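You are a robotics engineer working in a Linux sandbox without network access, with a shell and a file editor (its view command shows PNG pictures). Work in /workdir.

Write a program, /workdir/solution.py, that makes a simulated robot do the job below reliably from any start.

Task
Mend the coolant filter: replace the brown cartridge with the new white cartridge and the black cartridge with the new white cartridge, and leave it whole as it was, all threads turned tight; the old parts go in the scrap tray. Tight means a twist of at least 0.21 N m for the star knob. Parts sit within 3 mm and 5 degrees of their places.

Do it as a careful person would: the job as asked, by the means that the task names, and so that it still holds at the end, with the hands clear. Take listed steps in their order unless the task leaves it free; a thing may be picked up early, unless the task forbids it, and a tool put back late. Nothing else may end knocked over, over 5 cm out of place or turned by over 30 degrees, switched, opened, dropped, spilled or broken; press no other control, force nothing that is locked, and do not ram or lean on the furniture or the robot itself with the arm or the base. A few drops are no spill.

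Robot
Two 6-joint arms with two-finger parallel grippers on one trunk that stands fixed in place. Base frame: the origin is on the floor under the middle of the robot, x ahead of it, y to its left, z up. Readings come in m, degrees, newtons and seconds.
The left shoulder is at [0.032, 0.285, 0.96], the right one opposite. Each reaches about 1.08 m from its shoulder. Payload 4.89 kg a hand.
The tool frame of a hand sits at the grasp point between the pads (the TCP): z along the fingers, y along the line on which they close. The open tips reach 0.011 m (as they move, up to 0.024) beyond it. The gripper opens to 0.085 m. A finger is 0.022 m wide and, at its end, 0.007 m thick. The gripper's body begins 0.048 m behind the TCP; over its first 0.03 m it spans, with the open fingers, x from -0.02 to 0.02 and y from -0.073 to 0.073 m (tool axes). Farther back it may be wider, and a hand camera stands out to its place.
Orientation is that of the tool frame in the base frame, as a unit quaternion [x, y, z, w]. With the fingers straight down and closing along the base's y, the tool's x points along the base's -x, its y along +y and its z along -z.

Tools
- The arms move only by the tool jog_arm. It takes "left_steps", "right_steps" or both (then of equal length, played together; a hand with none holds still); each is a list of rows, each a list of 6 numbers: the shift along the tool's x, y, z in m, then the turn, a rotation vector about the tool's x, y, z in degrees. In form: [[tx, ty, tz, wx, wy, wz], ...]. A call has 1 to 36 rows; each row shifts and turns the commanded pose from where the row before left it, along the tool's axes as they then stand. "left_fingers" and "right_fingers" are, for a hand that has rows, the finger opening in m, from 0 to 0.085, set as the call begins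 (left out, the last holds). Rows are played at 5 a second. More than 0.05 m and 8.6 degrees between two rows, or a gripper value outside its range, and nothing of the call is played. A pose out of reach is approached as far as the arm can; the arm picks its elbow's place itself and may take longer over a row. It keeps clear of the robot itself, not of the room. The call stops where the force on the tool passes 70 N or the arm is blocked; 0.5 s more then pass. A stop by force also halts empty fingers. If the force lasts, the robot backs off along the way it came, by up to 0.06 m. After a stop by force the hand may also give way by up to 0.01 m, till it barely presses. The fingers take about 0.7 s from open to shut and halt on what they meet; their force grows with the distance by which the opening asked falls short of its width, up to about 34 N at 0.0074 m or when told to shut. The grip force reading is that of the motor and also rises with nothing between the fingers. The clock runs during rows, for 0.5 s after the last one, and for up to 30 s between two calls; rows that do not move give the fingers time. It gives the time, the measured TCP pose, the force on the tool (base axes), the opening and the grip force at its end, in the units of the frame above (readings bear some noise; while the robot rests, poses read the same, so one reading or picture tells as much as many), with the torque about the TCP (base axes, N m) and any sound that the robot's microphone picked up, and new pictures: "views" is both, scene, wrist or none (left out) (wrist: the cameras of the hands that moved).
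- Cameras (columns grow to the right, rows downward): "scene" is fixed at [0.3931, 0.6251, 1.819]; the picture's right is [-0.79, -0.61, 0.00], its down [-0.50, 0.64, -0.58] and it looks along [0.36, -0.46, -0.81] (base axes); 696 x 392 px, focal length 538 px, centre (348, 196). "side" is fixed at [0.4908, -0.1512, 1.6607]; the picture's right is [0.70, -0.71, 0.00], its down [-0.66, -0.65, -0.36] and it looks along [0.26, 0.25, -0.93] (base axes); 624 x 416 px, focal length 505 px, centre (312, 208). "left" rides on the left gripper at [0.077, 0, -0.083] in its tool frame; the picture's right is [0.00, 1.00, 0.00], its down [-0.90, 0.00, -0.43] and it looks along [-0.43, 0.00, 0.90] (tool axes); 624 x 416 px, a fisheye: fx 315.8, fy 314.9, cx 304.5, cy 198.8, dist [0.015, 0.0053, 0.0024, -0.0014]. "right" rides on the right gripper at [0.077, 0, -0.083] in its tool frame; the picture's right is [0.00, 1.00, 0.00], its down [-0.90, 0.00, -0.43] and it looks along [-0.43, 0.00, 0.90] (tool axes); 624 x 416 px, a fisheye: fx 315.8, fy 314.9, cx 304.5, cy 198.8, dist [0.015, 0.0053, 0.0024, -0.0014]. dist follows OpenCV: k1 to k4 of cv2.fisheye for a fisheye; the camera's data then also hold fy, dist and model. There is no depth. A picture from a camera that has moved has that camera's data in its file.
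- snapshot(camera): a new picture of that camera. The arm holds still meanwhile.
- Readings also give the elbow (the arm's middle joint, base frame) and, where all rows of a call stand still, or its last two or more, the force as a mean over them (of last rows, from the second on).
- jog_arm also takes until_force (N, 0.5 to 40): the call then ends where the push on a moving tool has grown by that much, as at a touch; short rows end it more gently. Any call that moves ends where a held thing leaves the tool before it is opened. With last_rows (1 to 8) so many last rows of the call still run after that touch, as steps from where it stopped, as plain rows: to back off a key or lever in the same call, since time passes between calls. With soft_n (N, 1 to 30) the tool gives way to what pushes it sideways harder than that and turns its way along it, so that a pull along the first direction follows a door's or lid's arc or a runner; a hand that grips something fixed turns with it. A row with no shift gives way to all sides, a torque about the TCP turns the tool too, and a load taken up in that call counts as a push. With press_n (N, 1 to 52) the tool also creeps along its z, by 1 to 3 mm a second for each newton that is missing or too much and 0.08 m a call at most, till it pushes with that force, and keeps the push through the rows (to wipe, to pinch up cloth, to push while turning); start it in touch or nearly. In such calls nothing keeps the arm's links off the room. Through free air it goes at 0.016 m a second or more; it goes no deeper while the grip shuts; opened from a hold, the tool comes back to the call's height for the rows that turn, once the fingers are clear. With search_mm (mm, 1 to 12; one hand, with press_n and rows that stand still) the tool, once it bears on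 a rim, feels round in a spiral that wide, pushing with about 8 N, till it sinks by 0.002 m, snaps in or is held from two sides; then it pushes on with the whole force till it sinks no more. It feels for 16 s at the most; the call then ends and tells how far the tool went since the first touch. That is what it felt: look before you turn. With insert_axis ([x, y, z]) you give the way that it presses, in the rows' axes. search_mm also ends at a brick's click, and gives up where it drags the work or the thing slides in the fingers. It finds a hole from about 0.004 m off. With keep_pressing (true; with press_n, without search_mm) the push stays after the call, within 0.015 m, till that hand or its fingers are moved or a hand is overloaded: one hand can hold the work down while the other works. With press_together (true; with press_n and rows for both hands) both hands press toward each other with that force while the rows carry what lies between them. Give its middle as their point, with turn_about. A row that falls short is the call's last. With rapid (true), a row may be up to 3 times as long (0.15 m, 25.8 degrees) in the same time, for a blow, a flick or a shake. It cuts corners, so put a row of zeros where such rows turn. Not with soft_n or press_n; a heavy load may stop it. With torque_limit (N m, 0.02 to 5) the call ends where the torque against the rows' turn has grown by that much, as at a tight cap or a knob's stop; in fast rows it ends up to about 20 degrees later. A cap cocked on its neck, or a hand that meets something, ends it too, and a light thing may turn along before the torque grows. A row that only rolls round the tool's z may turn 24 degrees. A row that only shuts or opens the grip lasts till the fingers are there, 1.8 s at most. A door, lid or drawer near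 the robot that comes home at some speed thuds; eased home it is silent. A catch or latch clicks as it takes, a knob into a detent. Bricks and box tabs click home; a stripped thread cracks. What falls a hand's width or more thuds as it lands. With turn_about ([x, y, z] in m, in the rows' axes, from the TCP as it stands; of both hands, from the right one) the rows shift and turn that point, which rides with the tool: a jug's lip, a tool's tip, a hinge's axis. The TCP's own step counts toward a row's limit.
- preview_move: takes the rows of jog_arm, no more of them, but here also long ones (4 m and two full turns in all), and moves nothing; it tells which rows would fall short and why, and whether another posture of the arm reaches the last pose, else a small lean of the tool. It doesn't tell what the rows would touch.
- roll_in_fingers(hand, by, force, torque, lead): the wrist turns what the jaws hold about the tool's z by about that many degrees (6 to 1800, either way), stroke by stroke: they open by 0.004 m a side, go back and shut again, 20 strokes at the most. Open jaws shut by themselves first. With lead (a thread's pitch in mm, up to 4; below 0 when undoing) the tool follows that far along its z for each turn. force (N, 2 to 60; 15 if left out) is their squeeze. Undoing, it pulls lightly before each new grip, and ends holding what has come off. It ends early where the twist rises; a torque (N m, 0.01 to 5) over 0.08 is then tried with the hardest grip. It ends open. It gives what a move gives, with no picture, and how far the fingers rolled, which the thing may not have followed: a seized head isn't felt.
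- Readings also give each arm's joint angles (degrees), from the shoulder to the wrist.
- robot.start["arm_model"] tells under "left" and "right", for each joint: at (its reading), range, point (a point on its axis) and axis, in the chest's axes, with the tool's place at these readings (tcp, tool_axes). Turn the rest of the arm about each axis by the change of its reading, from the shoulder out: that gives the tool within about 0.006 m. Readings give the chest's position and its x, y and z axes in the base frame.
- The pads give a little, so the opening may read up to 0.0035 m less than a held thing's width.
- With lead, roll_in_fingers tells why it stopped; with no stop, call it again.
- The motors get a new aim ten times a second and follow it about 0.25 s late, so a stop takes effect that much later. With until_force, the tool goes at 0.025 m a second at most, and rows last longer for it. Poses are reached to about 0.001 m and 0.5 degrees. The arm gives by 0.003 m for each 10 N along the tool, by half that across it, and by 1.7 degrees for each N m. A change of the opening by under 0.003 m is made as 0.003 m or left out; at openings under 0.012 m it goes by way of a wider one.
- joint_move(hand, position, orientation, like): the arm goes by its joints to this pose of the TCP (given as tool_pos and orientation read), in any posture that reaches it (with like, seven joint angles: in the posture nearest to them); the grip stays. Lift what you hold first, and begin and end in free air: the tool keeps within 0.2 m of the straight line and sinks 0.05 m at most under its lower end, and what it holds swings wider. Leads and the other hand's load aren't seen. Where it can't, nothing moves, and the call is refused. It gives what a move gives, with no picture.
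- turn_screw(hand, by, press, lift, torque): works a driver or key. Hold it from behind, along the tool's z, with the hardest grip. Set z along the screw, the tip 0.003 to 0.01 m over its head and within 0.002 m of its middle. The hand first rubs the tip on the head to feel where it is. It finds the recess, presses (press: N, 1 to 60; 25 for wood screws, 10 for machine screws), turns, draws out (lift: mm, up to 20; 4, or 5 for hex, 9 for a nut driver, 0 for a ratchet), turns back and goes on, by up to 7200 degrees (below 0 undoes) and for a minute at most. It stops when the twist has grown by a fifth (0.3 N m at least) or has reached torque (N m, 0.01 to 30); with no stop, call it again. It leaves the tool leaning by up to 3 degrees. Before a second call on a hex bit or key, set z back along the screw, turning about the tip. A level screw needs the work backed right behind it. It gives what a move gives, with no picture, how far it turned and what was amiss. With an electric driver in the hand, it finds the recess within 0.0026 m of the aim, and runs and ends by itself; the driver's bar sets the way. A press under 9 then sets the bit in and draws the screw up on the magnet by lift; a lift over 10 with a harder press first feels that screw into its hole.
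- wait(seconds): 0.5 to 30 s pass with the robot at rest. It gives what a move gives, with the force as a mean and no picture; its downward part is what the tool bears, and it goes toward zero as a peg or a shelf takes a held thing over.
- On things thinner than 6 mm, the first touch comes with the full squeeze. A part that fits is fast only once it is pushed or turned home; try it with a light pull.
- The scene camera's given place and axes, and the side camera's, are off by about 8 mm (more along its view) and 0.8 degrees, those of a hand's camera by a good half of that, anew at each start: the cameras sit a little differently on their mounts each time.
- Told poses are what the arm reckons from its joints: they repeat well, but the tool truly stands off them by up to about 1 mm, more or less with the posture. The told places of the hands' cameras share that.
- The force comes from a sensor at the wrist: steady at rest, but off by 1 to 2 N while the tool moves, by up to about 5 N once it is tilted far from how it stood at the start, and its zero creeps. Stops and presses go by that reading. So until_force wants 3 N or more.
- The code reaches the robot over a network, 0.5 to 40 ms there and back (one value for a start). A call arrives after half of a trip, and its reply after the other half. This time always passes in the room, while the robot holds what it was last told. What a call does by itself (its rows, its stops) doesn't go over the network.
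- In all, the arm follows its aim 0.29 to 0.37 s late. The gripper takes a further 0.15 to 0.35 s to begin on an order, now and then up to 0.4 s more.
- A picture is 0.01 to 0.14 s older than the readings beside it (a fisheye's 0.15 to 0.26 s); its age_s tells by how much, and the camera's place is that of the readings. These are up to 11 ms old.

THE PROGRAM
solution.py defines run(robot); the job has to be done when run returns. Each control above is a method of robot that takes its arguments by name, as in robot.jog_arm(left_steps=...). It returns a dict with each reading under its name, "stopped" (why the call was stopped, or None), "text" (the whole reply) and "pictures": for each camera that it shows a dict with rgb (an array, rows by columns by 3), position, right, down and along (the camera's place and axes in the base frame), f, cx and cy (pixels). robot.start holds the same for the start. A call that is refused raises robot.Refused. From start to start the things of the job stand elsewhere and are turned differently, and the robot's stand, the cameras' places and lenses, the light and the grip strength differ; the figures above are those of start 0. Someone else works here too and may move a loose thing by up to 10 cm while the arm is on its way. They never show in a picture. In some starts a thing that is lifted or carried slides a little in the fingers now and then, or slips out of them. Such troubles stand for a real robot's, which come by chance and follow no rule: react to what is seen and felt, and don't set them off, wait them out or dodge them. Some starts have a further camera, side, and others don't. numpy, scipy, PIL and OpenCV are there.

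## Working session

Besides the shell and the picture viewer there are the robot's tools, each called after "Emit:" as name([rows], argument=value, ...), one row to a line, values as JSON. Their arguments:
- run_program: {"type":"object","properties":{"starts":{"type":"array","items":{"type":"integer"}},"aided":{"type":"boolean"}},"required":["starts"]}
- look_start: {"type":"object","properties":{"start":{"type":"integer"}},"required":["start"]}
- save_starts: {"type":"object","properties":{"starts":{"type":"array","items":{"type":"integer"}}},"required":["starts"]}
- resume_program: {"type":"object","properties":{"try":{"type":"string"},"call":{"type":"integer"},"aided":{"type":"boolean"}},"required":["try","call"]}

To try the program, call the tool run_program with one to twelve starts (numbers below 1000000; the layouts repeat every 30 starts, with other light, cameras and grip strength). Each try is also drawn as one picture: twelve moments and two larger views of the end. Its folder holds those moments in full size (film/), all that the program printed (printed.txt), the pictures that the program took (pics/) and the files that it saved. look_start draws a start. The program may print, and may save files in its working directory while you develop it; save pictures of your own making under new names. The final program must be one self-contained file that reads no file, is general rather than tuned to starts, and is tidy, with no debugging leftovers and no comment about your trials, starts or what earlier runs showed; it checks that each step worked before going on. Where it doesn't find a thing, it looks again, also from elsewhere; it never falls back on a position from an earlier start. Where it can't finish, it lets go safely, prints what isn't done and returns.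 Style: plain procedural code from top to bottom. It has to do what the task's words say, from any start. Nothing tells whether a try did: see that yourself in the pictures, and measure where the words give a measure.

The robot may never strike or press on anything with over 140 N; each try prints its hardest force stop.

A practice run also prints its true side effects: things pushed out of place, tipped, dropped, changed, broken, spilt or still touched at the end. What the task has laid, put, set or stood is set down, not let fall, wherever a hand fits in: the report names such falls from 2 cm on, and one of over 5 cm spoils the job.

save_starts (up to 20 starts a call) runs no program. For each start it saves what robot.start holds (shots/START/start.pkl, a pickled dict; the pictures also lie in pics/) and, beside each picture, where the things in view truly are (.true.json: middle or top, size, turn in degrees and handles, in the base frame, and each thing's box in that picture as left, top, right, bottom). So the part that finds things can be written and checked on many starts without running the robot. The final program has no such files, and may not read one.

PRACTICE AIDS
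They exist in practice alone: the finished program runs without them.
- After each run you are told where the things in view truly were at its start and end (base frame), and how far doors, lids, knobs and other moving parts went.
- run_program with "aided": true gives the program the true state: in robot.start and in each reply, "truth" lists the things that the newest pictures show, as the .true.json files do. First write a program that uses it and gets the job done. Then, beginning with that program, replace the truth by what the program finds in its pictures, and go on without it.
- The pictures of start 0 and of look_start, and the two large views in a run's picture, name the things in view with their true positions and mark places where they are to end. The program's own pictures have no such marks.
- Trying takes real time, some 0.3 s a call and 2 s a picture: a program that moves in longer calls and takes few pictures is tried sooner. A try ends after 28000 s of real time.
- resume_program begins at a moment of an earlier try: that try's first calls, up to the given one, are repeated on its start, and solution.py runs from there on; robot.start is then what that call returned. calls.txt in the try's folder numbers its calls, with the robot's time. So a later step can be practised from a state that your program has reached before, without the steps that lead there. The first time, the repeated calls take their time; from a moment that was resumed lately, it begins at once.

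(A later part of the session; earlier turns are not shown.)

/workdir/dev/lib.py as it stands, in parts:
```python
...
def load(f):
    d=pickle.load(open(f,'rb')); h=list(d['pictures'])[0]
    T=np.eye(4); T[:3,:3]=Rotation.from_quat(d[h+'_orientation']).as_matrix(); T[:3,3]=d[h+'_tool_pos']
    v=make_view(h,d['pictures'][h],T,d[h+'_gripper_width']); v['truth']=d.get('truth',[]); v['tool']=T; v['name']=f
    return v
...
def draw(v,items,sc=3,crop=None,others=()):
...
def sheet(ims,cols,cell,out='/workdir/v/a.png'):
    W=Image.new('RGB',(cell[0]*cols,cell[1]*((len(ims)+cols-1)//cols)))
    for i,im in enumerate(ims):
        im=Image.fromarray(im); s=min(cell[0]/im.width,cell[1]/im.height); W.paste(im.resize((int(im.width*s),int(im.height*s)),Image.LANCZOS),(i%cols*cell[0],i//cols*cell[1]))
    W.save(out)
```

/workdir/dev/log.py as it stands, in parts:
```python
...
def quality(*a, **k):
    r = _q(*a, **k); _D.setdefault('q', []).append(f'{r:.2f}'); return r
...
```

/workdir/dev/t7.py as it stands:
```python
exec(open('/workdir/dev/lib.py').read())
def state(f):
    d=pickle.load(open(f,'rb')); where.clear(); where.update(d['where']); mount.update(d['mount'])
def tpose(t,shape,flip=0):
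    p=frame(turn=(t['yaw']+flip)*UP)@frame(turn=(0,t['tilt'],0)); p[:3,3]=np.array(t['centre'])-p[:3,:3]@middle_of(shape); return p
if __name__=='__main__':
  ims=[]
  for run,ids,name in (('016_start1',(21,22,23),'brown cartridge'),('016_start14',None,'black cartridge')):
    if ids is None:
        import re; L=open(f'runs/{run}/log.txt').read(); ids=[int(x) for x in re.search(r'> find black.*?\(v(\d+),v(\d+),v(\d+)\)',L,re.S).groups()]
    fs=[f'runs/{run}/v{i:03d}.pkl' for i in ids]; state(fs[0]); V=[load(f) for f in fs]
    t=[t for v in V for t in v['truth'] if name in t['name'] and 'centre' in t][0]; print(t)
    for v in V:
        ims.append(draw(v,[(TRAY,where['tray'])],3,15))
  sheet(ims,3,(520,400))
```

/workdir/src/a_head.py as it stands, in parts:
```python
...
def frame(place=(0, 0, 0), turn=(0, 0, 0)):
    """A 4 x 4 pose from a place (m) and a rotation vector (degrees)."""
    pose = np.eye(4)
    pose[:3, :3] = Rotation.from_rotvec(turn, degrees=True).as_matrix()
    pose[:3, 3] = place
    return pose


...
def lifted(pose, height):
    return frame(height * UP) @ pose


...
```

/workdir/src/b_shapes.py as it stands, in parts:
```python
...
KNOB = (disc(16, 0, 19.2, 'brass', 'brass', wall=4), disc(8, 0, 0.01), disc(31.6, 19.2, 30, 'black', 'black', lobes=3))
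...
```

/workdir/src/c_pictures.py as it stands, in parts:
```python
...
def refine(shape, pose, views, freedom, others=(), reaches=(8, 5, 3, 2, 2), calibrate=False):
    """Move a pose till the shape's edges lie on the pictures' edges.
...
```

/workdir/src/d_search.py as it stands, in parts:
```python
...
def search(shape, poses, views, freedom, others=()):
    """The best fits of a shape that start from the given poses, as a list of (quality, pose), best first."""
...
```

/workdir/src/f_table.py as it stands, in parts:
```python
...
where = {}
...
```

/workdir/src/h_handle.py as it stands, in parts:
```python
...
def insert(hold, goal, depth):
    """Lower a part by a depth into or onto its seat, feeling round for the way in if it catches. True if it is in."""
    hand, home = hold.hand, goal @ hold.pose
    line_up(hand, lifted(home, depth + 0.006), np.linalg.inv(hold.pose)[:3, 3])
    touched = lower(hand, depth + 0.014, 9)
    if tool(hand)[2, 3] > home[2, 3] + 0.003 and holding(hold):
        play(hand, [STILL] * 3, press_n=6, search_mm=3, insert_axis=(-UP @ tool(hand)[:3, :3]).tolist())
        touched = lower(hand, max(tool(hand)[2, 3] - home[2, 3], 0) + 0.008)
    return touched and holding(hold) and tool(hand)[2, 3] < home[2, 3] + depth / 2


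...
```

Emit:
run_program(starts=[72,73,74,75,76,77], aided=true)

```text
start 72: the program ran to its end; ended at 843 s after 338 calls; force stops 0; side effects: none; picture: runs/027_start72/film.png
truly, at the start (base frame, m): filter housing middle [0.733, -0.035, 0.793], turned -53.0 degrees; white cartridge middle [0.74, 0.151, 0.788], turned -94.0 degrees; white cartridge middle [0.815, 0.146, 0.788], turned -94.0 degrees; filter lid middle [0.733, -0.035, 0.835], turned -53.0 degrees; star knob middle [0.69, 0.023, 0.848], turned -53.0 degrees; star knob middle [0.776, -0.093, 0.848], turned -53.0 degrees; scrap tray top [0.756, -0.251, 0.746], turned -77.0 degrees; cartridge stand middle [0.777, 0.148, 0.749], turned -94.0 degrees; scrap tray middle [0.756, -0.251, 0.759], turned -77.0 degrees; yellow hose plug middle [0.656, 0.46, 0.747], turned 170.0 degrees; blue hose plug middle [0.628, 0.46, 0.747], turned 170.0 degrees; blue hose plug middle [0.684, 0.46, 0.747], turned 170.0 degrees; yellow hose plug middle [0.712, 0.46, 0.747], turned 170.0 degrees; blue hose plug middle [0.74, 0.46, 0.747], turned 170.0 degrees; yellow hose plug middle [0.768, 0.46, 0.747], turned 170.0 degrees; blue hose plug middle [0.796, 0.46, 0.747], turned 170.0 degrees
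truly, at the end (base frame, m): filter housing middle [0.733, -0.035, 0.793], turned -54.0 degrees; white cartridge middle [0.714, -0.01, 0.799], turned -113.0 degrees; white cartridge middle [0.752, -0.061, 0.799], turned -113.0 degrees; filter lid middle [0.732, -0.035, 0.835], turned -53.0 degrees; star knob middle [0.69, 0.022, 0.848], turned 44.0 degrees; star knob middle [0.776, -0.093, 0.848], turned 47.0 degrees; brown cartridge middle [0.708, -0.236, 0.787], turned -45.0 degrees; black cartridge middle [0.797, -0.22, 0.787], turned -44.0 degrees; scrap tray top [0.756, -0.251, 0.746], turned -77.0 degrees; blue hose plug middle [0.628, 0.46, 0.747], turned 170.0 degrees; yellow hose plug middle [0.656, 0.46, 0.747], turned 170.0 degrees; blue hose plug middle [0.684, 0.46, 0.747], turned 170.0 degrees; yellow hose plug middle [0.712, 0.46, 0.747], turned 170.0 degrees; blue hose plug middle [0.74, 0.46, 0.747], turned 170.0 degrees; yellow hose plug middle [0.768, 0.46, 0.747], turned 170.0 degrees
The filter is mended.

start 73: the program ran to its end; ended at 931 s after 382 calls; force stops 0; side effects: none; picture: runs/027_start73/film.png
truly, at the start (base frame, m): filter housing middle [0.705, 0.016, 0.793], turned -95.0 degrees; white cartridge middle [0.752, 0.282, 0.788], turned -79.0 degrees; white cartridge middle [0.826, 0.296, 0.788], turned -79.0 degrees; filter lid middle [0.705, 0.016, 0.835], turned -95.0 degrees; star knob middle [0.712, 0.087, 0.848], turned -95.0 degrees; star knob middle [0.699, -0.056, 0.848], turned -95.0 degrees; scrap tray top [0.796, -0.212, 0.746], turned -93.0 degrees; scrap tray middle [0.796, -0.212, 0.759], turned -93.0 degrees; blue hose plug middle [0.578, 0.51, 0.747], turned 170.0 degrees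; yellow hose plug middle [0.606, 0.51, 0.747], turned 170.0 degrees; blue hose plug middle [0.634, 0.51, 0.747], turned 170.0 degrees; yellow hose plug middle [0.662, 0.51, 0.747], turned 170.0 degrees; cartridge stand middle [0.789, 0.289, 0.749], turned -79.0 degrees; blue hose plug middle [0.69, 0.51, 0.747], turned 170.0 degrees; yellow hose plug middle [0.718, 0.51, 0.747], turned 170.0 degrees; blue hose plug middle [0.746, 0.51, 0.747], turned 170.0 degrees
truly, at the end (base frame, m): filter housing middle [0.705, 0.015, 0.793], turned -95.0 degrees; white cartridge middle [0.708, 0.047, 0.799], turned -89.0 degrees; white cartridge middle [0.702, -0.016, 0.799], turned -92.0 degrees; filter lid middle [0.705, 0.014, 0.835], turned -95.0 degrees; star knob middle [0.711, 0.087, 0.848], turned 17.0 degrees; star knob middle [0.698, -0.057, 0.848], turned -17.0 degrees; brown cartridge middle [0.75, -0.188, 0.787], turned -114.0 degrees; black cartridge middle [0.845, -0.192, 0.787], turned -120.0 degrees; scrap tray top [0.796, -0.212, 0.746], turned -93.0 degrees; blue hose plug middle [0.578, 0.51, 0.747], turned 170.0 degrees; yellow hose plug middle [0.606, 0.51, 0.747], turned 170.0 degrees; blue hose plug middle [0.634, 0.51, 0.747], turned 170.0 degrees; yellow hose plug middle [0.718, 0.51, 0.747], turned 170.0 degrees; blue hose plug middle [0.746, 0.51, 0.747], turned 170.0 degrees; yellow hose plug middle [0.774, 0.51, 0.747], turned 170.0 degrees
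The filter is mended.

start 74: the program ran to its end; ended at 1097 s after 440 calls; force stops 0; side effects: none; picture: runs/027_start74/film.png
truly, at the start (base frame, m): filter housing middle [0.746, -0.084, 0.793], turned -49.0 degrees; white cartridge middle [0.794, 0.192, 0.788], turned -99.0 degrees; white cartridge middle [0.869, 0.179, 0.788], turned -99.0 degrees; filter lid middle [0.746, -0.084, 0.835], turned -49.0 degrees; star knob middle [0.699, -0.029, 0.848], turned -49.0 degrees; star knob middle [0.794, -0.138, 0.848], turned -49.0 degrees; scrap tray top [0.744, -0.304, 0.746], turned -102.0 degrees; blue hose plug middle [0.628, 0.41, 0.747], turned 170.0 degrees; yellow hose plug middle [0.656, 0.41, 0.747], turned 170.0 degrees; scrap tray middle [0.744, -0.304, 0.759], turned -102.0 degrees; blue hose plug middle [0.684, 0.41, 0.747], turned 170.0 degrees; cartridge stand middle [0.831, 0.185, 0.749], turned -99.0 degrees
truly, at the end (base frame, m): filter housing middle [0.745, -0.084, 0.793], turned -49.0 degrees; white cartridge middle [0.724, -0.059, 0.799], turned -124.0 degrees; white cartridge middle [0.766, -0.108, 0.799], turned -131.0 degrees; filter lid middle [0.744, -0.083, 0.835], turned -49.0 degrees; star knob middle [0.698, -0.029, 0.848], turned 64.0 degrees; star knob middle [0.792, -0.138, 0.848], turned -118.0 degrees; brown cartridge middle [0.698, -0.279, 0.787], turned -60.0 degrees; black cartridge middle [0.794, -0.295, 0.787], turned -60.0 degrees; scrap tray top [0.744, -0.304, 0.746], turned -102.0 degrees; blue hose plug middle [0.628, 0.41, 0.747], turned 170.0 degrees; yellow hose plug middle [0.656, 0.41, 0.747], turned 170.0 degrees; blue hose plug middle [0.684, 0.41, 0.747], turned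 170.0 degrees; yellow hose plug middle [0.712, 0.41, 0.747], turned 170.0 degrees; blue hose plug middle [0.74, 0.41, 0.747], turned 170.0 degrees; yellow hose plug middle [0.768, 0.41, 0.747], turned 170.0 degrees
The filter is mended.

start 75: the program ran to its end; ended at 978 s after 396 calls; force stops 0; side effects: none; picture: runs/027_start75/film.png
truly, at the start (base frame, m): filter housing middle [0.859, 0.007, 0.793], turned -66.0 degrees; white cartridge middle [0.824, 0.202, 0.788], turned -92.0 degrees; white cartridge middle [0.9, 0.2, 0.788], turned -92.0 degrees; filter lid middle [0.859, 0.007, 0.835], turned -66.0 degrees; star knob middle [0.829, 0.072, 0.848], turned -66.0 degrees; star knob middle [0.889, -0.059, 0.848], turned -66.0 degrees; scrap tray top [0.867, -0.207, 0.746], turned -80.0 degrees; blue hose plug middle [0.678, 0.51, 0.747], turned 170.0 degrees; yellow hose plug middle [0.706, 0.51, 0.747], turned 170.0 degrees; blue hose plug middle [0.734, 0.51, 0.747], turned 170.0 degrees; yellow hose plug middle [0.762, 0.51, 0.747], turned 170.0 degrees; blue hose plug middle [0.79, 0.51, 0.747], turned 170.0 degrees; cartridge stand middle [0.862, 0.201, 0.749], turned -92.0 degrees; yellow hose plug middle [0.818, 0.51, 0.747], turned 170.0 degrees; blue hose plug middle [0.846, 0.51, 0.747], turned 170.0 degrees; yellow hose plug middle [0.874, 0.51, 0.747], turned 170.0 degrees
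truly, at the end (base frame, m): filter housing middle [0.858, 0.006, 0.793], turned -66.0 degrees; white cartridge middle [0.845, 0.035, 0.799], turned -111.0 degrees; white cartridge middle [0.872, -0.023, 0.799], turned -111.0 degrees; filter lid middle [0.858, 0.006, 0.835], turned -66.0 degrees; star knob middle [0.829, 0.072, 0.848], turned 18.0 degrees; star knob middle [0.888, -0.059, 0.848], turned 1.0 degrees; brown cartridge middle [0.817, -0.194, 0.787], turned -90.0 degrees; black cartridge middle [0.907, -0.178, 0.787], turned -93.0 degrees; scrap tray top [0.867, -0.207, 0.746], turned -80.0 degrees; blue hose plug middle [0.678, 0.51, 0.747], turned 170.0 degrees; yellow hose plug middle [0.706, 0.51, 0.747], turned 170.0 degrees; blue hose plug middle [0.734, 0.51, 0.747], turned 170.0 degrees; yellow hose plug middle [0.762, 0.51, 0.747], turned 170.0 degrees; blue hose plug middle [0.79, 0.51, 0.747], turned 170.0 degrees
The filter is mended.

start 76: the program ran to its end; ended at 832 s after 352 calls; force stops 0; side effects: none; picture: runs/027_start76/film.png
truly, at the start (base frame, m): filter housing middle [0.813, 0.045, 0.793], turned -83.0 degrees; white cartridge middle [0.874, 0.265, 0.788], turned -116.0 degrees; white cartridge middle [0.942, 0.231, 0.788], turned -116.0 degrees; filter lid middle [0.813, 0.045, 0.835], turned -83.0 degrees; star knob middle [0.803, 0.116, 0.848], turned -83.0 degrees; star knob middle [0.822, -0.026, 0.848], turned -83.0 degrees; scrap tray top [0.853, -0.162, 0.746], turned -97.0 degrees; scrap tray middle [0.853, -0.162, 0.759], turned -97.0 degrees
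truly, at the end (base frame, m): filter housing middle [0.811, 0.045, 0.793], turned -82.0 degrees; white cartridge middle [0.806, 0.076, 0.799], turned -133.0 degrees; white cartridge middle [0.815, 0.013, 0.799], turned -129.0 degrees; filter lid middle [0.81, 0.045, 0.835], turned -82.0 degrees; star knob middle [0.801, 0.116, 0.848], turned 2.0 degrees; star knob middle [0.82, -0.027, 0.848], turned -30.0 degrees; brown cartridge middle [0.807, -0.132, 0.787], turned -113.0 degrees; black cartridge middle [0.903, -0.147, 0.787], turned -106.0 degrees; scrap tray top [0.853, -0.162, 0.746], turned -97.0 degrees; blue hose plug middle [0.728, 0.51, 0.747], turned 170.0 degrees; yellow hose plug middle [0.756, 0.51, 0.747], turned 170.0 degrees; blue hose plug middle [0.784, 0.51, 0.747], turned 170.0 degrees
The filter is mended.

start 77: the program ran to its end; ended at 933 s after 396 calls; force stops 0; side effects: none; picture: runs/027_start77/film.png
truly, at the start (base frame, m): filter housing middle [0.695, 0.087, 0.793], turned -93.0 degrees; white cartridge middle [0.723, 0.297, 0.788], turned -64.0 degrees; white cartridge middle [0.792, 0.33, 0.788], turned -64.0 degrees; filter lid middle [0.695, 0.087, 0.835], turned -93.0 degrees; star knob middle [0.699, 0.159, 0.848], turned -93.0 degrees; star knob middle [0.691, 0.015, 0.848], turned -93.0 degrees; scrap tray top [0.803, -0.122, 0.746], turned -101.0 degrees; cartridge stand middle [0.757, 0.314, 0.749], turned -64.0 degrees; scrap tray middle [0.803, -0.122, 0.759], turned -101.0 degrees; blue hose plug middle [0.69, 0.56, 0.747], turned 170.0 degrees; yellow hose plug middle [0.662, 0.56, 0.747], turned 170.0 degrees; yellow hose plug middle [0.718, 0.56, 0.747], turned 170.0 degrees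; blue hose plug middle [0.634, 0.56, 0.747], turned 170.0 degrees; blue hose plug middle [0.746, 0.56, 0.747], turned 170.0 degrees; yellow hose plug middle [0.606, 0.56, 0.747], turned 170.0 degrees; yellow hose plug middle [0.774, 0.56, 0.747], turned 170.0 degrees
truly, at the end (base frame, m): filter housing middle [0.694, 0.086, 0.793], turned -93.0 degrees; white cartridge middle [0.696, 0.119, 0.799], turned -79.0 degrees; white cartridge middle [0.692, 0.055, 0.799], turned -94.0 degrees; filter lid middle [0.694, 0.087, 0.835], turned -93.0 degrees; star knob middle [0.698, 0.158, 0.848], turned 19.0 degrees; star knob middle [0.69, 0.015, 0.848], turned 50.0 degrees; brown cartridge middle [0.753, -0.125, 0.787], turned -137.0 degrees; black cartridge middle [0.854, -0.107, 0.787], turned -106.0 degrees; scrap tray top [0.803, -0.122, 0.746], turned -101.0 degrees; blue hose plug middle [0.578, 0.56, 0.747], turned 170.0 degrees; yellow hose plug middle [0.606, 0.56, 0.747], turned 170.0 degrees; blue hose plug middle [0.634, 0.56, 0.747], turned 170.0 degrees; yellow hose plug middle [0.662, 0.56, 0.747], turned 170.0 degrees; blue hose plug middle [0.69, 0.56, 0.747], turned 170.0 degrees; yellow hose plug middle [0.718, 0.56, 0.747], turned 170.0 degrees; blue hose plug middle [0.746, 0.56, 0.747], turned 170.0 degrees
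The filter is mended.
```

```bash
cd /workdir; for d in runs/027_*; do echo "$d finds=$(grep -c '> find' $d/log.txt) slip=$(grep -c 'held thing left' $d/log.txt) search=$(grep -c search_mm $d/log.txt) insF=$(grep -c '< insert = False' $d/log.txt) $(grep -h -o 'SHOVED.*\|LATE' $d/log.txt | tr '\n' ';')"; done; grep -h "until_force': 9" runs/027_*/log.txt | grep -c stopped; grep -h "until_force': 9" runs/027_*/log.txt | grep -v stopped | cut -c1-150; grep -h "held thing left" runs/027_*/log.txt | cut -c1-120
```

```text
runs/027_start72 finds=0 slip=0 search=0 insF=0 SHOVED housing 0.039;SHOVED tray 0.05;SHOVED stand 0.072;SHOVED housing 0.062;SHOVED tray 0.035;
runs/027_start73 finds=0 slip=0 search=2 insF=3 SHOVED housing 0.08;LATE;SHOVED housing 0.03;LATE;SHOVED housing 0.034;LATE;SHOVED housing 0.069;SHOVED lid 0.044;
runs/027_start74 finds=3 slip=0 search=0 insF=0 SHOVED housing 0.044;SHOVED housing 0.063;SHOVED second knob 0.05;
runs/027_start75 finds=1 slip=1 search=0 insF=1 SHOVED tray 0.05;LATE;SHOVED housing 0.03;SHOVED second knob 0.03;
runs/027_start76 finds=0 slip=0 search=1 insF=2 SHOVED housing 0.031;LATE;SHOVED housing 0.035;
runs/027_start77 finds=0 slip=0 search=0 insF=0 SHOVED housing 0.056;SHOVED housing 0.047;SHOVED tray 0.045;LATE;SHOVED tray 0.074;LATE;SHOVED brown cartridge 0.044;
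34
 461.3 c207 .. l 23 {'until_force': 9} [0.6438 0.1015 0.8422 y140.4 t179.4] F [-1.0, -0.1, 2.0] Tz 0.0 w 0.0161 
 451.7 c192 .. l 23 {'until_force': 9} [0.8444 0.0357 0.8477 y159.6 t178.4] F [0.1, -0.1, 8.4] Tz 0.03 w 0.0161 
 538.8 c241 .. l 23 {'until_force': 9} [0.8160 0.0129 0.8478 y142.6 t178.7] F [1.4, -0.6, 8.3] Tz 0.02 w 0.0161 
 489.2 c213 . r 17 {'until_force': 11} [0.8718 -0.0217 0.8804 y159.9 t177.5] F [0.6, -1.5, -1.0] Tz -0.01 w 0.0 stopped 
```

```bash
cd /workdir; sed -i "s/lower(hand, depth + 0.014, 9)/lower(hand, depth + 0.014, 6)/" src/h_handle.py; grep -B9 "> find" runs/027_start74/log.txt | cut -c1-200
```

```text
 715.1 c313 ..  lower right 0.0210 = True  q cpu0.0
 715.1 c313 . < insert = True  q cpu0.0
 715.1 c313 . > run_down second knob r:0.0277:[0.0001 -0.0002 0.0465 y0.1 t179.7]
 719.1 c314 .. r 17 {'torque_limit': 0.15} [0.7915 -0.1359 0.8850 y41.5 t179.7] F [-0.5, 0.3, 0.1] Tz 0.0 w 0.0275 
 731.0 c316 .. r 30 {'torque_limit': 0.15} [0.7917 -0.1363 0.8845 y41.1 t179.5] F [-0.8, 1.2, 0.1] Tz -0.01 w 0.0 
 731.0 c316 . < run_down = False [0.7917 -0.1366 0.8390 y-169.1 t0.0] ERR [  3.7   1.4 -23.5] Ty131.0 Tt0 q cpu0.0
 733.7 c318 . > is_seated second knob [0.0720 0.0000 0.0920 y0.0 t0.0] right
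 734.5 c319 ..  confirm housing (v43) = True [0.7442 -0.0822 0.7400 y-49.1 t0.0] ERR [-1.8  0.8  0. ] Ty-49.0 Tt0 q 0.64 cpu0.4
 740.5 c321 ..  confirm housing (v44) = True [0.7446 -0.0822 0.7400 y-49.1 t0.0] ERR [-1.4  0.8  0. ] Ty-49.0 Tt0 q 0.52 cpu0.3
 740.5 c321 .. > find second knob
--
 778.4 c333 . < is_seated = False [0.9077 -0.1039 0.7475 y-21.8 t73.0] ERR [-0.6  0.8  0. ] Ty158.0 Tt74 q 0.48 0.32 0.30 0.23 cpu22.9
 778.4 c333 .  plan second knob T:housing:24 = None  q cpu0.2
 778.4 c333 . > put_on_table second knob
 778.4 c333 ..  plan second knob T:None:6076 = (l:0.031:[0.0113 -0.0065 0.0405 y150.0 t140.0],[0.8465 -0.0297 0.7400 y105.0 t0.0])  q cpu0.6
 778.4 c333 ..  plan second knob T:housing:24 = (r:0.0277:[-0.0000 0.0000 0.0406 y120.0 t180.0],[0.7916 -0.1366 0.8390 y100.9 t0.0])  q cpu0.2
 778.4 c333 .. SHOVED second knob 0.05
 778.4 c333 .. > take second knob l:0.031:[0.0113 -0.0065 0.0405 y150.0 t140.0]
 797.2 c336 ...  confirm second knob (v51) = False [0.8723 -0.0680 0.7475 y-37.0 t73.0] ERR [-32.1  36.6   0. ] Ty158.0 Tt74 q 0.00 cpu0.1
 800.1 c338 ... l 5 {'until_force': 6} [0.8785 -0.0335 0.7715 y79.8 t147.0] F [0.8, -2.2, 0.0] Tz -0.09 w 0.0504 
 804.7 c341 ... > find second knob
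--
 849.2 c354 .... < inspect = (0.4266,[0.9074 -0.1037 0.7484 y157.2 t73.0])  q 0.49 0.27 0.28 0.27 cpu7.0
 849.2 c354 .. < take = False [0.9074 -0.1037 0.7484 y-22.8 t73.0] ERR [-0.7  1.1  1. ] Ty158.0 Tt74 q 0.49 0.27 0.28 0.27 cpu21.8
 849.2 c354 .  plan second knob T:housing:24 = None  q cpu0.2
 849.2 c354 . > put_on_table second knob
 849.2 c354 ..  plan second knob T:None:5842 = (r:0.031:[0.0126 -0.0073 0.0334 y150.0 t120.0],[0.6264 -0.1494 0.7400 y-30.0 t0.0])  q cpu0.5
 849.2 c354 ..  plan second knob T:housing:24 = (r:0.0277:[-0.0000 -0.0000 0.0406 y-120.0 t180.0],[0.7913 -0.1364 0.8390 y-34.0 t0.0])  q cpu0.2
 849.2 c354 .. > take second knob r:0.031:[0.0126 -0.0073 0.0334 y150.0 t120.0]
 863.1 c356 ...  confirm second knob (v58) = True [0.9073 -0.1043 0.7478 y-23.4 t73.0] ERR [-0.6  0.5  0.3] Ty158.0 Tt74 q 0.60 cpu0.1
 866.0 c358 ... r 6 {'until_force': 6} [0.9057 -0.0769 0.7816 y93.1 t167.5] F [-0.6, 1.1, -0.1] Tz -0.03 w 0.0504 stopped in row 6 (right hand): the force on the tool changed by as much as was asked; 
 867.9 c360 ... > find second knob
```

```bash
cd /workdir; grep -n "" runs/027_start74/log.txt | awk -F: '$2+0>690 && $2+0<716' | cut -c1-260;  grep -n "" runs/027_start74/log.txt | awk -F: '$2+0>866 && $2+0<990' | grep -v best_fit | cut -c1-200
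```

```text
262: 691.2 c303 ...  best_fit housing <114282> = (0.1071,[0.7646 0.1248 0.7455 y-60.5 t0.0])  q 0.09 0.08 0.08 0.07 cpu1.9
263: 699.9 c305 ...  best_fit housing <114282> = (0.4580,[0.7448 -0.0826 0.7394 y-49.2 t0.0])  q 0.46 0.15 0.24 0.23 cpu2.5
264: 699.9 c305 ..  plan second knob T:housing:24 = (r:0.0277:[0.0009 0.0003 0.0400 y0.1 t179.7],[0.7919 -0.1371 0.8390 y-169.2 t0.0])  q cpu0.2
265: 707.4 c307 ..  grip_as_seen second knob r:0.0277:[0.0009 0.0003 0.0400 y0.1 t179.7] = r:0.0277:[0.0001 -0.0002 0.0465 y0.1 t179.7] [0.7906 -0.1371 0.8546 y-169.2 t0.5] ERR [ 2.7  0.7 -7.9] Ty131.0 Tt0 q 0.19 0.37 0.36 0.19 cpu0.1
266: 707.4 c307 ..  confirm housing (v42) = True [0.7446 -0.0821 0.7400 y-49.1 t0.0] ERR [-1.4  0.9 -0. ] Ty-49.0 Tt0 q 0.62 cpu0.5
267: 707.4 c307 . < carry = (r:0.0277:[0.0001 -0.0002 0.0465 y0.1 t179.7],[0.7917 -0.1366 0.8390 y-169.1 t0.0]) [0.7906 -0.1371 0.8546 y-169.2 t0.5] ERR [ 2.7  0.7 -7.9] Ty131.0 Tt0 q 0.62 cpu13.3
268: 707.4 c307 . > insert r:0.0277:[0.0001 -0.0002 0.0465 y0.1 t179.7] [0.7917 -0.1366 0.8390 y-169.1 t0.0] 0.0070
269: 715.1 c313 .. r 12 {'until_force': 9} [0.7914 -0.1358 0.8850 y-169.1 t179.6] F [-0.6, 0.5, 1.1] Tz -0.02 w 0.0275 stopped in row 12 (right hand): the force on the tool changed by as much as was asked; the commanded
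270: 715.1 c313 ..  lower right 0.0210 = True  q cpu0.0
271: 715.1 c313 . < insert = True  q cpu0.0
272: 715.1 c313 . > run_down second knob r:0.0277:[0.0001 -0.0002 0.0465 y0.1 t179.7]
311: 867.9 c360 ... > find second knob
312: 882.8 c366 ....  confirm housing (v59,v60,v61) = True [0.7443 -0.0818 0.7400 y-49.1 t0.0] ERR [-1.7  1.2  0. ] Ty-49.0 Tt0 q 0.68 cpu0.9
314: 882.8 c366 .... > inspect second knob [ 0.9062 -0.0896  0.7519]
317: 907.1 c372 .... < inspect = (0.4411,[0.9074 -0.1040 0.7471 y157.5 t73.0])  q 0.51 0.29 0.26 0.26 cpu7.1
318: 907.1 c372 .. < take = False [0.9074 -0.1040 0.7471 y-22.5 t73.0] ERR [-0.7  0.7 -0.3] Ty158.0 Tt74 q 0.51 0.29 0.26 0.26 cpu22.3
319: 907.1 c372 .  plan second knob T:housing:24 = None  q cpu0.2
320: 907.1 c372 . > put_on_table second knob
321: 907.1 c372 ..  plan second knob T:None:5928 = None  q cpu0.5
322: 907.1 c372 ..  plan second knob T:None:5572 = (r:0.031:[0.0151 -0.0087 0.0250 y150.0 t90.0],[0.8738 -0.0627 0.7542 y30.0 t90.0])  q cpu0.8
323: 907.1 c372 ..  plan second knob T:None:6022 = (l:0.031:[0.0142 -0.0082 0.0387 y150.0 t130.0],[0.8263 0.0103 0.7400 y90.0 t0.0])  q cpu1.3
324: 907.1 c372 .. > take second knob r:0.031:[0.0151 -0.0087 0.0250 y150.0 t90.0]
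325: 924.2 c374 ...  confirm second knob (v65) = True [0.9071 -0.1045 0.7471 y-23.0 t73.0] ERR [-0.9  0.3 -0.4] Ty158.0 Tt74 q 0.51 cpu0.1
326: 927.0 c376 ... r 5 {'until_force': 6} [0.9062 -0.0858 0.7715 y93.8 t162.9] F [-2.4, 0.4, 1.4] Tz -0.06 w 0.0504 
327: 928.4 c377 .. < take = True [0.9071 -0.1045 0.7471 y-23.0 t73.0] ERR [-0.9  0.3 -0.4] Ty158.0 Tt74 q 0.51 cpu0.4
328: 929.7 c378 .. r 3 {'until_force': 11} [0.9059 -0.0859 0.7851 y93.7 t163.0] F [-2.2, 0.4, -0.8] Tz -0.11 w 0.032 
329: 929.7 c378 ..  lift_clear second knob r:0.031:[0.0151 -0.0087 0.0250 y150.0 t90.0] = True [0.9072 -0.1046 0.7611 y-23.3 t73.0] ERR [-0.8  0.1 13.6] Ty158.0 Tt74 q cpu0.0
330: 929.7 c378 .. > carry second knob r:0.031:[0.0151 -0.0087 0.0250 y150.0 t90.0] T:None:5572
331: 929.7 c378 ...  plan second knob T:None:5572 = (r:0.031:[0.0151 -0.0087 0.0250 y150.0 t90.0],[0.8738 -0.0627 0.7542 y30.0 t90.0])  q cpu0.2
332: 933.1 c380 ...  grip_as_seen second knob r:0.031:[0.0151 -0.0087 0.0250 y150.0 t90.0] = r:0.031:[0.0148 -0.0089 0.0247 y157.7 t90.5] [0.8738 -0.0621 0.7745 y29.3 t89.5] ERR [-0.   0.3 -0.3] Ty-15
333: 933.1 c380 .. < carry = (r:0.031:[0.0148 -0.0089 0.0247 y157.7 t90.5],[0.8738 -0.0627 0.7542 y30.0 t90.0]) [0.8738 -0.0621 0.7745 y29.3 t89.5] ERR [-0.   0.3 -0.3] Ty-151.0 Tt89 q 0.39 0.32 0.14 
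334: 933.1 c380 .. > set_down second knob r:0.031:[0.0148 -0.0089 0.0247 y157.7 t90.5] [0.8738 -0.0627 0.7542 y30.0 t90.0]
335: 937.2 c383 ... r 15 {'until_force': 4} [0.8616 -0.0422 0.7712 y120.3 t179.4] F [-1.5, 0.3, 1.3] Tz -0.01 w 0.0317 stopped in row 8 (right hand): the force on the tool changed by as much as was as
336: 937.2 c383 ...  lower right 0.0346 = True  q cpu0.0
337: 940.3 c386 ...  confirm second knob (v67) = True [0.8725 -0.0637 0.7542 y29.6 t90.0] ERR [-1.1  0.8  0.2] Ty-150.0 Tt90 q 0.46 cpu0.0
338: 940.3 c386 .  plan second knob T:housing:24 = None  q cpu0.1
339: 940.3 c386 . > put_on_table second knob
340: 940.3 c386 ..  plan second knob T:None:6338 = (l:0.031:[0.0142 -0.0082 0.0387 y150.0 t130.0],[0.8251 0.0093 0.7400 y90.0 t0.0])  q cpu1.1
341: 940.3 c386 ..  plan second knob T:housing:24 = (r:0.0277:[-0.0000 0.0000 0.0406 y120.0 t180.0],[0.7914 -0.1362 0.8390 y85.9 t0.0])  q cpu0.2
342: 940.3 c386 .. > take second knob l:0.031:[0.0142 -0.0082 0.0387 y150.0 t130.0]
343: 953.1 c389 ...  confirm second knob (v68) = True [0.8734 -0.0663 0.7537 y29.4 t90.0] ERR [-0.2 -1.8 -0.3] Ty-150.0 Tt90 q 0.64 cpu0.1
344: 955.8 c391 ... l 5 {'until_force': 6} [0.8552 -0.0320 0.7703 y119.7 t139.7] F [0.4, -1.7, -0.2] Tz 0.04 w 0.0496 
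345: 957.2 c392 .. < take = True [0.8734 -0.0663 0.7537 y29.4 t90.0] ERR [-0.2 -1.8 -0.3] Ty-150.0 Tt90 q 0.64 cpu0.4
346: 958.5 c393 .. l 3 {'until_force': 11} [0.8552 -0.0326 0.7843 y119.6 t139.7] F [0.6, -1.8, -0.9] Tz 0.01 w 0.032 
347: 958.5 c393 ..  lift_clear second knob l:0.031:[0.0142 -0.0082 0.0387 y150.0 t130.0] = True [0.8744 -0.0663 0.7682 y30.2 t90.3] ERR [ 0.7 -1.9 14.1] Ty-150.0 Tt90 q cpu0.0
348: 958.5 c393 .. > carry second knob l:0.031:[0.0142 -0.0082 0.0387 y150.0 t130.0] T:None:6338
349: 958.5 c393 ...  plan second knob T:None:6338 = (l:0.031:[0.0142 -0.0082 0.0387 y150.0 t130.0],[0.8251 0.0093 0.7400 y90.0 t0.0])  q cpu0.2
350: 964.5 c395 ...  grip_as_seen second knob l:0.031:[0.0142 -0.0082 0.0387 y150.0 t130.0] = l:0.031:[0.0147 -0.0083 0.0379 y150.1 t130.0] [0.8246 0.0093 0.7608 y89.5 t0.3] ERR [-0.3 -0.8 -0.7] Ty-91
351: 964.5 c395 .. < carry = (l:0.031:[0.0147 -0.0083 0.0379 y150.1 t130.0],[0.8251 0.0093 0.7400 y90.0 t0.0]) [0.8246 0.0093 0.7608 y89.5 t0.3] ERR [-0.3 -0.8 -0.7] Ty-91.0 Tt3 q 0.66 0.56 0.49 0.32 
352: 964.5 c395 .. > set_down second knob l:0.031:[0.0147 -0.0083 0.0379 y150.1 t130.0] [0.8251 0.0093 0.7400 y90.0 t0.0]
353: 967.6 c397 ... l 15 {'until_force': 4} [0.8335 0.0240 0.7778 y-119.6 t130.1] F [0.8, -2.2, 0.9] Tz -0.2 w 0.032 stopped in row 8 (left hand): the force on the tool changed by as much as was asked
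354: 967.6 c397 ...  lower left 0.0349 = True  q cpu0.0
355: 971.0 c400 ...  confirm second knob (v70) = True [0.8242 0.0087 0.7398 y89.6 t0.0] ERR [-0.8 -1.3  0.3] Ty-90.0 Tt0 q 0.71 cpu0.1
356: 971.0 c400 .  plan second knob T:housing:24 = (r:0.0277:[-0.0000 0.0000 0.0406 y120.0 t180.0],[0.7914 -0.1362 0.8390 y85.9 t0.0])  q cpu0.2
357: 971.0 c400 . > take second knob r:0.0277:[-0.0000 0.0000 0.0406 y120.0 t180.0]
358: 982.4 c403 ..  confirm second knob (v71) = True [0.8236 0.0097 0.7393 y89.6 t0.0] ERR [-1.4 -0.3 -0.2] Ty-90.0 Tt0 q 0.64 cpu0.1
359: 988.7 c409 .. r 5 {'until_force': 6} [0.8233 0.0109 0.7798 y-150.3 t179.9] F [-1.6, 0.6, 0.6] Tz -0.01 w 0.0461 
```

```bash
cd /workdir; cat > /tmp/t.py <<'E'
exec(open('/workdir/dev/t7.py').read().split("if __name__")[0])
f='runs/027_start74/v042.pkl'; state(f); v=load(f)
t=min([t for t in v['truth'] if 'knob' in t['name'] and 'centre' in t],key=lambda t:np.linalg.norm(np.array(t['centre'])-v['tool'][:3,3])); print(t)
hp=frame((0.0009,0.0003,0.04))@frame(turn=(0,0,0.1))@frame(turn=(0,180,0))
B=where['second knob']; print(B, v['tool'])
ims=[]
for p in (B, refine(KNOB,B,[v],(0.001, 0.001, 0.002, 1.0, 1.0, 1.0)), refine(KNOB,lifted(B,-0.005),[v],(0.001, 0.001, 0.002, 1.0, 1.0, 1.0))):
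    print(p[:3,3],quality(KNOB,p,[v])); ims.append(draw(v,[(KNOB,p)],4,25))
sheet(ims,3,(500,520))
E
python3 /tmp/t.py
```

```text
{'name': 'star knob', 'centre': [0.788, -0.138, 0.878], 'size': [0.032, 0.028, 0.031], 'yaw': 131.0, 'tilt': 0, 'foot_top_z': [0.863, 0.894]}
[[-0.982  0.187  0.004  0.791]
 [-0.187 -0.982 -0.002 -0.137]
 [ 0.003 -0.003  1.     0.861]
 [ 0.     0.     0.     1.   ]] [[-0.982 -0.189  0.001  0.791]
 [-0.189  0.982  0.006 -0.137]
 [-0.003  0.006 -1.     0.901]
 [ 0.     0.     0.     1.   ]]
[ 0.791 -0.137  0.861] 0.09644978672390485
[ 0.791 -0.137  0.86 ] 0.1972280207875992
[ 0.791 -0.137  0.855] 0.3746090707159823
```

View /workdir/v/a.png

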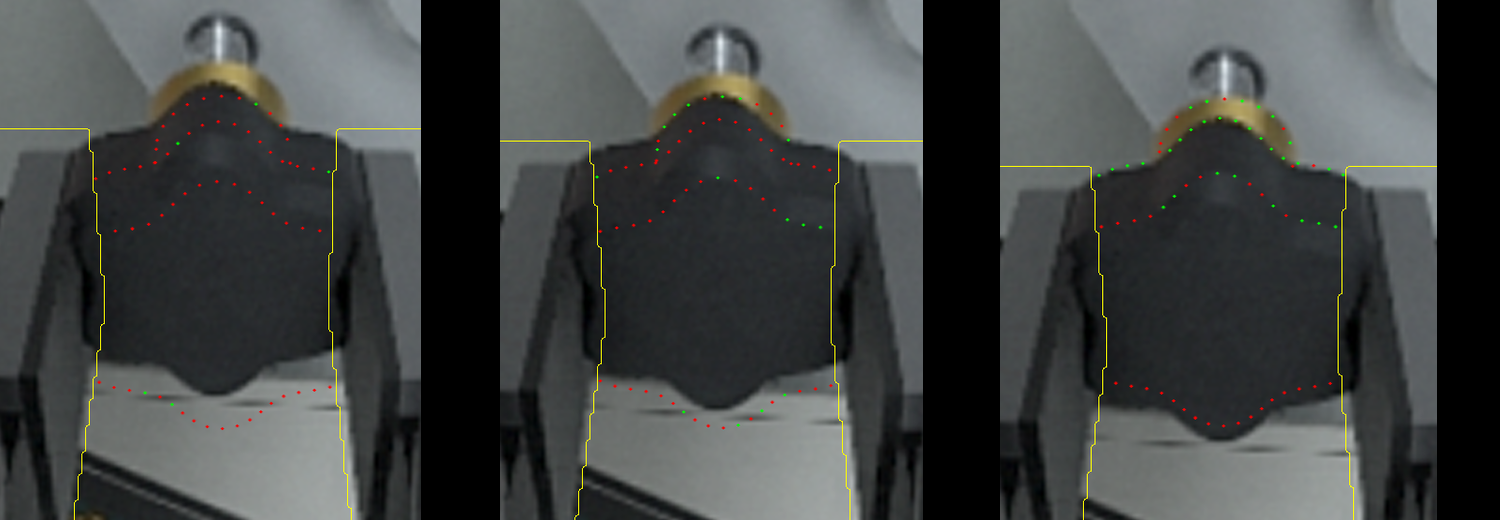

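```bash
cd /workdir; cat > dev/slides.py <<'E'
exec(open('/workdir/dev/t7.py').read().split("if __name__")[0])
import re
N=0; out=[]
for log in sorted(glob.glob('runs/02[0-9]_*/log.txt')+glob.glob('runs/01[89]_*/log.txt')+glob.glob('runs/03*/log.txt')):
    for l in open(log):
        m=re.search(r'c(\d+) \.* +grip_as_seen (.*?) ([lr]):([\d.]+):\[(.*?)\] = .:[\d.]+:\[(.*?)\] \[.*?\] ERR \[(.*?)\] Ty\S+ Tt(\S+) q (.*) cpu',l)
        if not m: continue
        N+=1
        a,b=(np.array([float(x.lstrip('yt')) for x in m[k].split()]) for k in (5,6)); e=np.array(m[7].split(),float); q=np.array(m[9].split(),float)
        if np.linalg.norm((a-b)[:3])>0.0032 or abs(e[:2]).max()>2.6 or abs(e[2])>3.5 or q.max()<0.35: print(log[5:-8],'c'+m[1],m[2],m[4],'d',((b-a)[:3]*1000).round(1),'ERR',e,'Tt',m[8],'q',q)
print(N)
E
python3 dev/slides.py
```

```text
018_start10 c158 lid 0.058 d [0.3 0.6 3.8] ERR [-0.2 -1.3 -0.9] Tt 0 q [0.59 0.59 0.59 0.26]
018_start10 c199 brown cartridge 0.016 d [ 0.9  0.  -0.9] ERR [ 4.4  2.9 -0.7] Tt 8 q [0.35 0.28 0.26 0.21]
018_start10 c228 black cartridge 0.016 d [0.1 0.1 0.7] ERR [-0.4 -0.9 -1. ] Tt 1 q [0.29 0.29 0.24 0.15]
018_start26 c211 black cartridge 0.016 d [-0.4  0.   0. ] ERR [ 0.5 -0.9 -1. ] Tt 0 q [0.31 0.3  0.2  0.13]
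018_start5 c136 second knob 0.0277 d [ 1.4 -0.2  3. ] ERR [-0.6 -0.8  2.2] Tt 0 q [0.36 0.46 0.24 0.13]
019_start2 c92 first knob 0.0277 d [-0.8 -0.3  0.5] ERR [-1.   0.4  1. ] Tt 77 q [0.27 0.18 0.09 0.05]
019_start2 c115 first knob 0.031 d [-0.1 -0.2 -0.2] ERR [-1.1  0.7  0.7] Tt 3 q [0.32 0.26 0.05 0.02]
019_start6 c141 second knob 0.0277 d [-0.5  0.1  4.7] ERR [-0.6  0.2 -3.2] Tt 0 q [0.17 0.49 0.44 0.22]
019_start6 c243 first white cartridge 0.016 d [-1.5  0.2 -0.5] ERR [-1.9 -1.4 -0.8] Tt 1 q [0.32 0.28 0.23 0.24]
019_start6 c292 black cartridge 0.016 d [ 0.3 -1.2 -1.2] ERR [-1.2 -0.  -0.7] Tt 1 q [0.27 0.22 0.17 0.13]
019_start6 c306 second white cartridge 0.016 d [-1.2  0.9 -1. ] ERR [-2.4 -1.5 -0.2] Tt 1 q [0.32 0.24 0.22 0.24]
020_start30 c248 brown cartridge 0.042 d [ 0.   0.2 -0.5] ERR [1.3 1.1 0.3] Tt 90 q [0.34 0.32 0.27 0.16]
020_start30 c455 second knob 0.031 d [ 0.3 -0.1 -0.5] ERR [-1.  -0.8  0.5] Tt 4 q [0.31 0.19 0.1  0.  ]
020_start32 c345 first white cartridge 0.042 d [-0.4 -1.  -0.2] ERR [ 1.1  0.3 15.7] Tt 180 q [0.36 0.35 0.25 0.24]
020_start32 c390 first white cartridge 0.042 d [-5.7 -1.7  0.3] ERR [ 0.3 -1.6 -4.8] Tt 89 q [0.29 0.35 0.27 0.24]
020_start34 c224 second knob 0.016 d [-0.5 -0.9 -3.2] ERR [ 1.1  1.4 -3.1] Tt 180 q [0.44 0.45 0.19 0.2 ]
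020_start34 c238 second knob 0.016 d [-3.   0.3  1.2] ERR [-0.4 -0.3 -3.2] Tt 91 q [0.56 0.54 0.45 0.17]
020_start34 c265 second knob 0.031 d [-0.2 -0.9  1.4] ERR [-0.1  0.8 -1. ] Tt 0 q [0.34 0.34 0.06 0.06]
020_start34 c329 brown cartridge 0.042 d [ 0.4 -1.7 -0.9] ERR [19.3  0.   0.6] Tt 92 q [0.28 0.09 0.06 0.09]
020_start38 c191 second knob 0.016 d [-3.6 -0.7 -1.2] ERR [ 1.1 -0.7 -2.2] Tt 90 q [0.42 0.47 0.18 0.19]
020_start41 c73 first knob 0.0277 d [ 0.5 -1.   3.2] ERR [ 0.9 -0.8 -2.4] Tt 0 q [0.56 0.58 0.2  0.2 ]
021_start33 c71 first knob 0.0277 d [0.7 0.2 3.9] ERR [ 1.3 -0.2 -2.6] Tt 0 q [0.54 0.57 0.22 0.2 ]
021_start36 c509 second knob 0.031 d [0.1 1.  1.4] ERR [-0.2 -0.5  0. ] Tt 0 q [0.33 0.33 0.1  0.09]
021_start45 c194 second knob 0.0277 d [0. 0. 0.] ERR [-1.3 -0.1  0.3] Tt 0 q [0.15 0.16 0.17 0.19]
021_start47 c75 first knob 0.0277 d [-0.2 -1.4  3. ] ERR [ 0.9 -0.7 -2.3] Tt 0 q [0.55 0.6  0.23 0.22]
021_start47 c142 second knob 0.0277 d [-0.2 -1.   3.5] ERR [ 0.7  0.2 -1.8] Tt 0 q [0.54 0.58 0.28 0.27]
021_start47 c721 second knob 0.031 d [-0.6  0.6  1.6] ERR [-0.1 -0.6 -2.9] Tt 1 q [0.33 0.34 0.08 0.06]
021_start50 c138 second knob 0.0277 d [-1.2  1.   3.4] ERR [-0.4  1.  -2.1] Tt 0 q [0.52 0.6  0.2  0.21]
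021_start59 c237 black cartridge 0.016 d [-2.7  1.3  2.5] ERR [ 1.2 -0.3 -3.8] Tt 0 q [0.57 0.59 0.45 0.23]
022_start35 c145 second knob 0.0277 d [0.3 1.7 3. ] ERR [ 0.5  0.2 -1.2] Tt 1 q [0.46 0.52 0.21 0.22]
022_start42 c75 first knob 0.0277 d [0.4 0.6 5.1] ERR [ 0.3 -1.  -1. ] Tt 0 q [0.55 0.59 0.57 0.24]
023_start35 c139 second knob 0.0277 d [0.6 0.9 3.1] ERR [ 1.  -0.1 -1.8] Tt 1 q [0.51 0.52 0.21 0.21]
023_start42 c75 first knob 0.0277 d [0.5 0.7 3.3] ERR [ 1.1 -0.9 -1.7] Tt 0 q [0.57 0.58 0.2  0.21]
025_start33 c147 second knob 0.0277 d [1.2 1.  3.9] ERR [ 1.1 -0.4 -1.1] Tt 0 q [0.46 0.54 0.2  0.19]
025_start35 c73 first knob 0.0277 d [-0.5  1.3  3.7] ERR [ 1.4 -0.  -2.4] Tt 0 q [0.52 0.54 0.24 0.23]
025_start35 c141 second knob 0.0277 d [0.3 1.9 2.7] ERR [ 0.7  0.1 -1.3] Tt 1 q [0.41 0.49 0.2  0.11]
025_start35 c182 lid 0.058 d [-0.1 -0.1 -4.4] ERR [ 0.6  0.1 -4.1] Tt 179 q [0.49 0.5  0.47 0.26]
025_start36 c137 second knob 0.0277 d [ 0.5 -0.2  3.7] ERR [ 0.6  0.1 -2.3] Tt 0 q [0.55 0.58 0.22 0.22]
025_start42 c77 first knob 0.0277 d [0.4 1.3 3. ] ERR [ 0.8 -1.1 -1.9] Tt 0 q [0.55 0.58 0.19 0.17]
025_start42 c185 lid 0.058 d [-0.1  0.3 -3.5] ERR [-0.6  0.3 -2.3] Tt 179 q [0.52 0.53 0.53 0.46]
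025_start42 c199 lid 0.058 d [-4.   0.3  0.2] ERR [-0.2 -2.3  1. ] Tt 90 q [0.21 0.55 0.23 0.18]
026_start60 c77 first knob 0.0277 d [-1.6 -0.4  4.1] ERR [-0.5  2.  -2.1] Tt 1 q [0.47 0.53 0.25 0.25]
026_start61 c136 second knob 0.0277 d [-1.5  1.3  2.6] ERR [-1.   1.7 -1.6] Tt 2 q [0.41 0.51 0.18 0.09]
026_start62 c77 first knob 0.0277 d [-0.3 -0.4  5. ] ERR [-0.7  0.2 -1.9] Tt 0 q [0.19 0.58 0.54 0.2 ]
026_start62 c212 black cartridge 0.016 d [-0.1 -1.3  4.4] ERR [ 0.2 -0.8 -3.1] Tt 0 q [0.6  0.62 0.6  0.45]
026_start62 c242 lid 0.058 d [0.9 0.4 7. ] ERR [ 0.2 -0.9 -0.8] Tt 0 q [0.3  0.57 0.56 0.36]
026_start63 c139 second knob 0.0277 d [0.3 1.9 3.8] ERR [ 0.3  0.8 -0.8] Tt 0 q [0.38 0.52 0.21 0.2 ]
026_start64 c136 second knob 0.0277 d [-1.8  0.1  2.7] ERR [ 0.5  1.1 -1.7] Tt 0 q [0.53 0.58 0.17 0.17]
026_start64 c190 first white cartridge 0.016 d [ 0.2 -0.  11.5] ERR [-0.6  0.  -0.4] Tt 1 q [0.39 0.47 0.49 0.49]
026_start64 c247 lid 0.058 d [0.  0.7 3.5] ERR [-0.4  0.3 -0.1] Tt 1 q [0.62 0.62 0.44 0.31]
026_start66 c195 first white cartridge 0.016 d [-2.6 -0.7  2.8] ERR [ 1.3  0.4 -4.5] Tt 0 q [0.45 0.48 0.32 0.28]
026_start66 c216 black cartridge 0.016 d [-2.6  1.3  3. ] ERR [ 0.8  0.1 -3.6] Tt 0 q [0.59 0.62 0.46 0.24]
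026_start67 c75 first knob 0.0277 d [0.3 2.  2.5] ERR [ 2.   0.1 -1.6] Tt 1 q [0.54 0.6  0.22 0.14]
026_start67 c144 second knob 0.0277 d [ 0.2 -0.4  8. ] ERR [-0.2  0.3 -1. ] Tt 0 q [0.13 0.57 0.58 0.52]
026_start67 c239 second white cartridge 0.016 d [0.1 0.2 0.4] ERR [ 2.9 -0.3 -0.7] Tt 1 q [0.52 0.43 0.33 0.32]
026_start68 c73 first knob 0.0277 d [-1.3 -0.5  3.4] ERR [ 0.6  1.  -1.3] Tt 1 q [0.51 0.59 0.23 0.22]
026_start68 c135 second knob 0.0277 d [-2.   0.4  2.9] ERR [ 0.3  0.6 -1.1] Tt 0 q [0.51 0.58 0.18 0.18]
026_start69 c77 first knob 0.0277 d [0.  0.8 3.2] ERR [ 0.1 -0.8 -2.5] Tt 0 q [0.56 0.57 0.23 0.23]
026_start69 c139 second knob 0.0277 d [-0.5 -0.4  3.2] ERR [ 0.9 -0.1 -1.7] Tt 1 q [0.52 0.54 0.18 0.18]
026_start70 c143 second knob 0.0277 d [-1.   0.7  6. ] ERR [-0.1  0.8 -0.8] Tt 0 q [0.16 0.54 0.54 0.23]
026_start71 c210 first white cartridge 0.016 d [-0.8  0.   5.2] ERR [-1.  -0.3 -2.3] Tt 0 q [0.42 0.47 0.44 0.32]
027_start72 c140 second knob 0.0277 d [0.  0.8 3.4] ERR [ 0.9  0.8 -2.5] Tt 0 q [0.56 0.58 0.19 0.18]
027_start72 c224 black cartridge 0.016 d [-2.1 -1.5  3.3] ERR [ 1.2 -1.3 -3.3] Tt 0 q [0.58 0.6  0.48 0.33]
027_start73 c73 first knob 0.0277 d [0.  1.4 3.1] ERR [ 2.1  1.2 -1.9] Tt 1 q [0.57 0.61 0.18 0.18]
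027_start73 c252 second white cartridge 0.016 d [-0.9  0.2  3.9] ERR [ 1.5 -0.2 -2.6] Tt 0 q [0.43 0.48 0.43 0.32]
027_start74 c192 first white cartridge 0.016 d [-1.1  1.2  4.9] ERR [-1.4 -1.3 -1.2] Tt 0 q [0.43 0.48 0.47 0.26]
027_start74 c307 second knob 0.0277 d [-0.8 -0.5  6.5] ERR [ 2.7  0.7 -7.9] Tt 0 q [0.19 0.37 0.36 0.19]
027_start75 c73 first knob 0.0277 d [ 0.6  0.8 10.1] ERR [-0.5 -0.7 -2. ] Tt 0 q [0.09 0.54 0.58 0.56]
027_start75 c136 second knob 0.0277 d [-0.4  0.   4.1] ERR [-0.7  1.  -0.7] Tt 0 q [0.44 0.48 0.23 0.24]
027_start75 c186 first white cartridge 0.016 d [-2.7  1.3  2.4] ERR [ 0.2 -1.5 -3.4] Tt 1 q [0.47 0.48 0.36 0.28]
027_start75 c276 black cartridge 0.016 d [0.1 0.5 6.7] ERR [ 0.5  0.7 -0.7] Tt 2 q [0.44 0.61 0.6  0.51]
027_start75 c293 second white cartridge 0.016 d [-2.4  1.2  2.8] ERR [-0.3 -2.3 -3. ] Tt 4 q [0.41 0.42 0.36 0.2 ]
027_start76 c152 lid 0.058 d [-0.6  0.5  4.1] ERR [-0.  -1.7 -0.5] Tt 2 q [0.52 0.52 0.38 0.29]
027_start76 c261 lid 0.058 d [0.5 0.5 4.3] ERR [-1.  -1.2  0.3] Tt 0 q [0.4  0.57 0.57 0.25]
428
```

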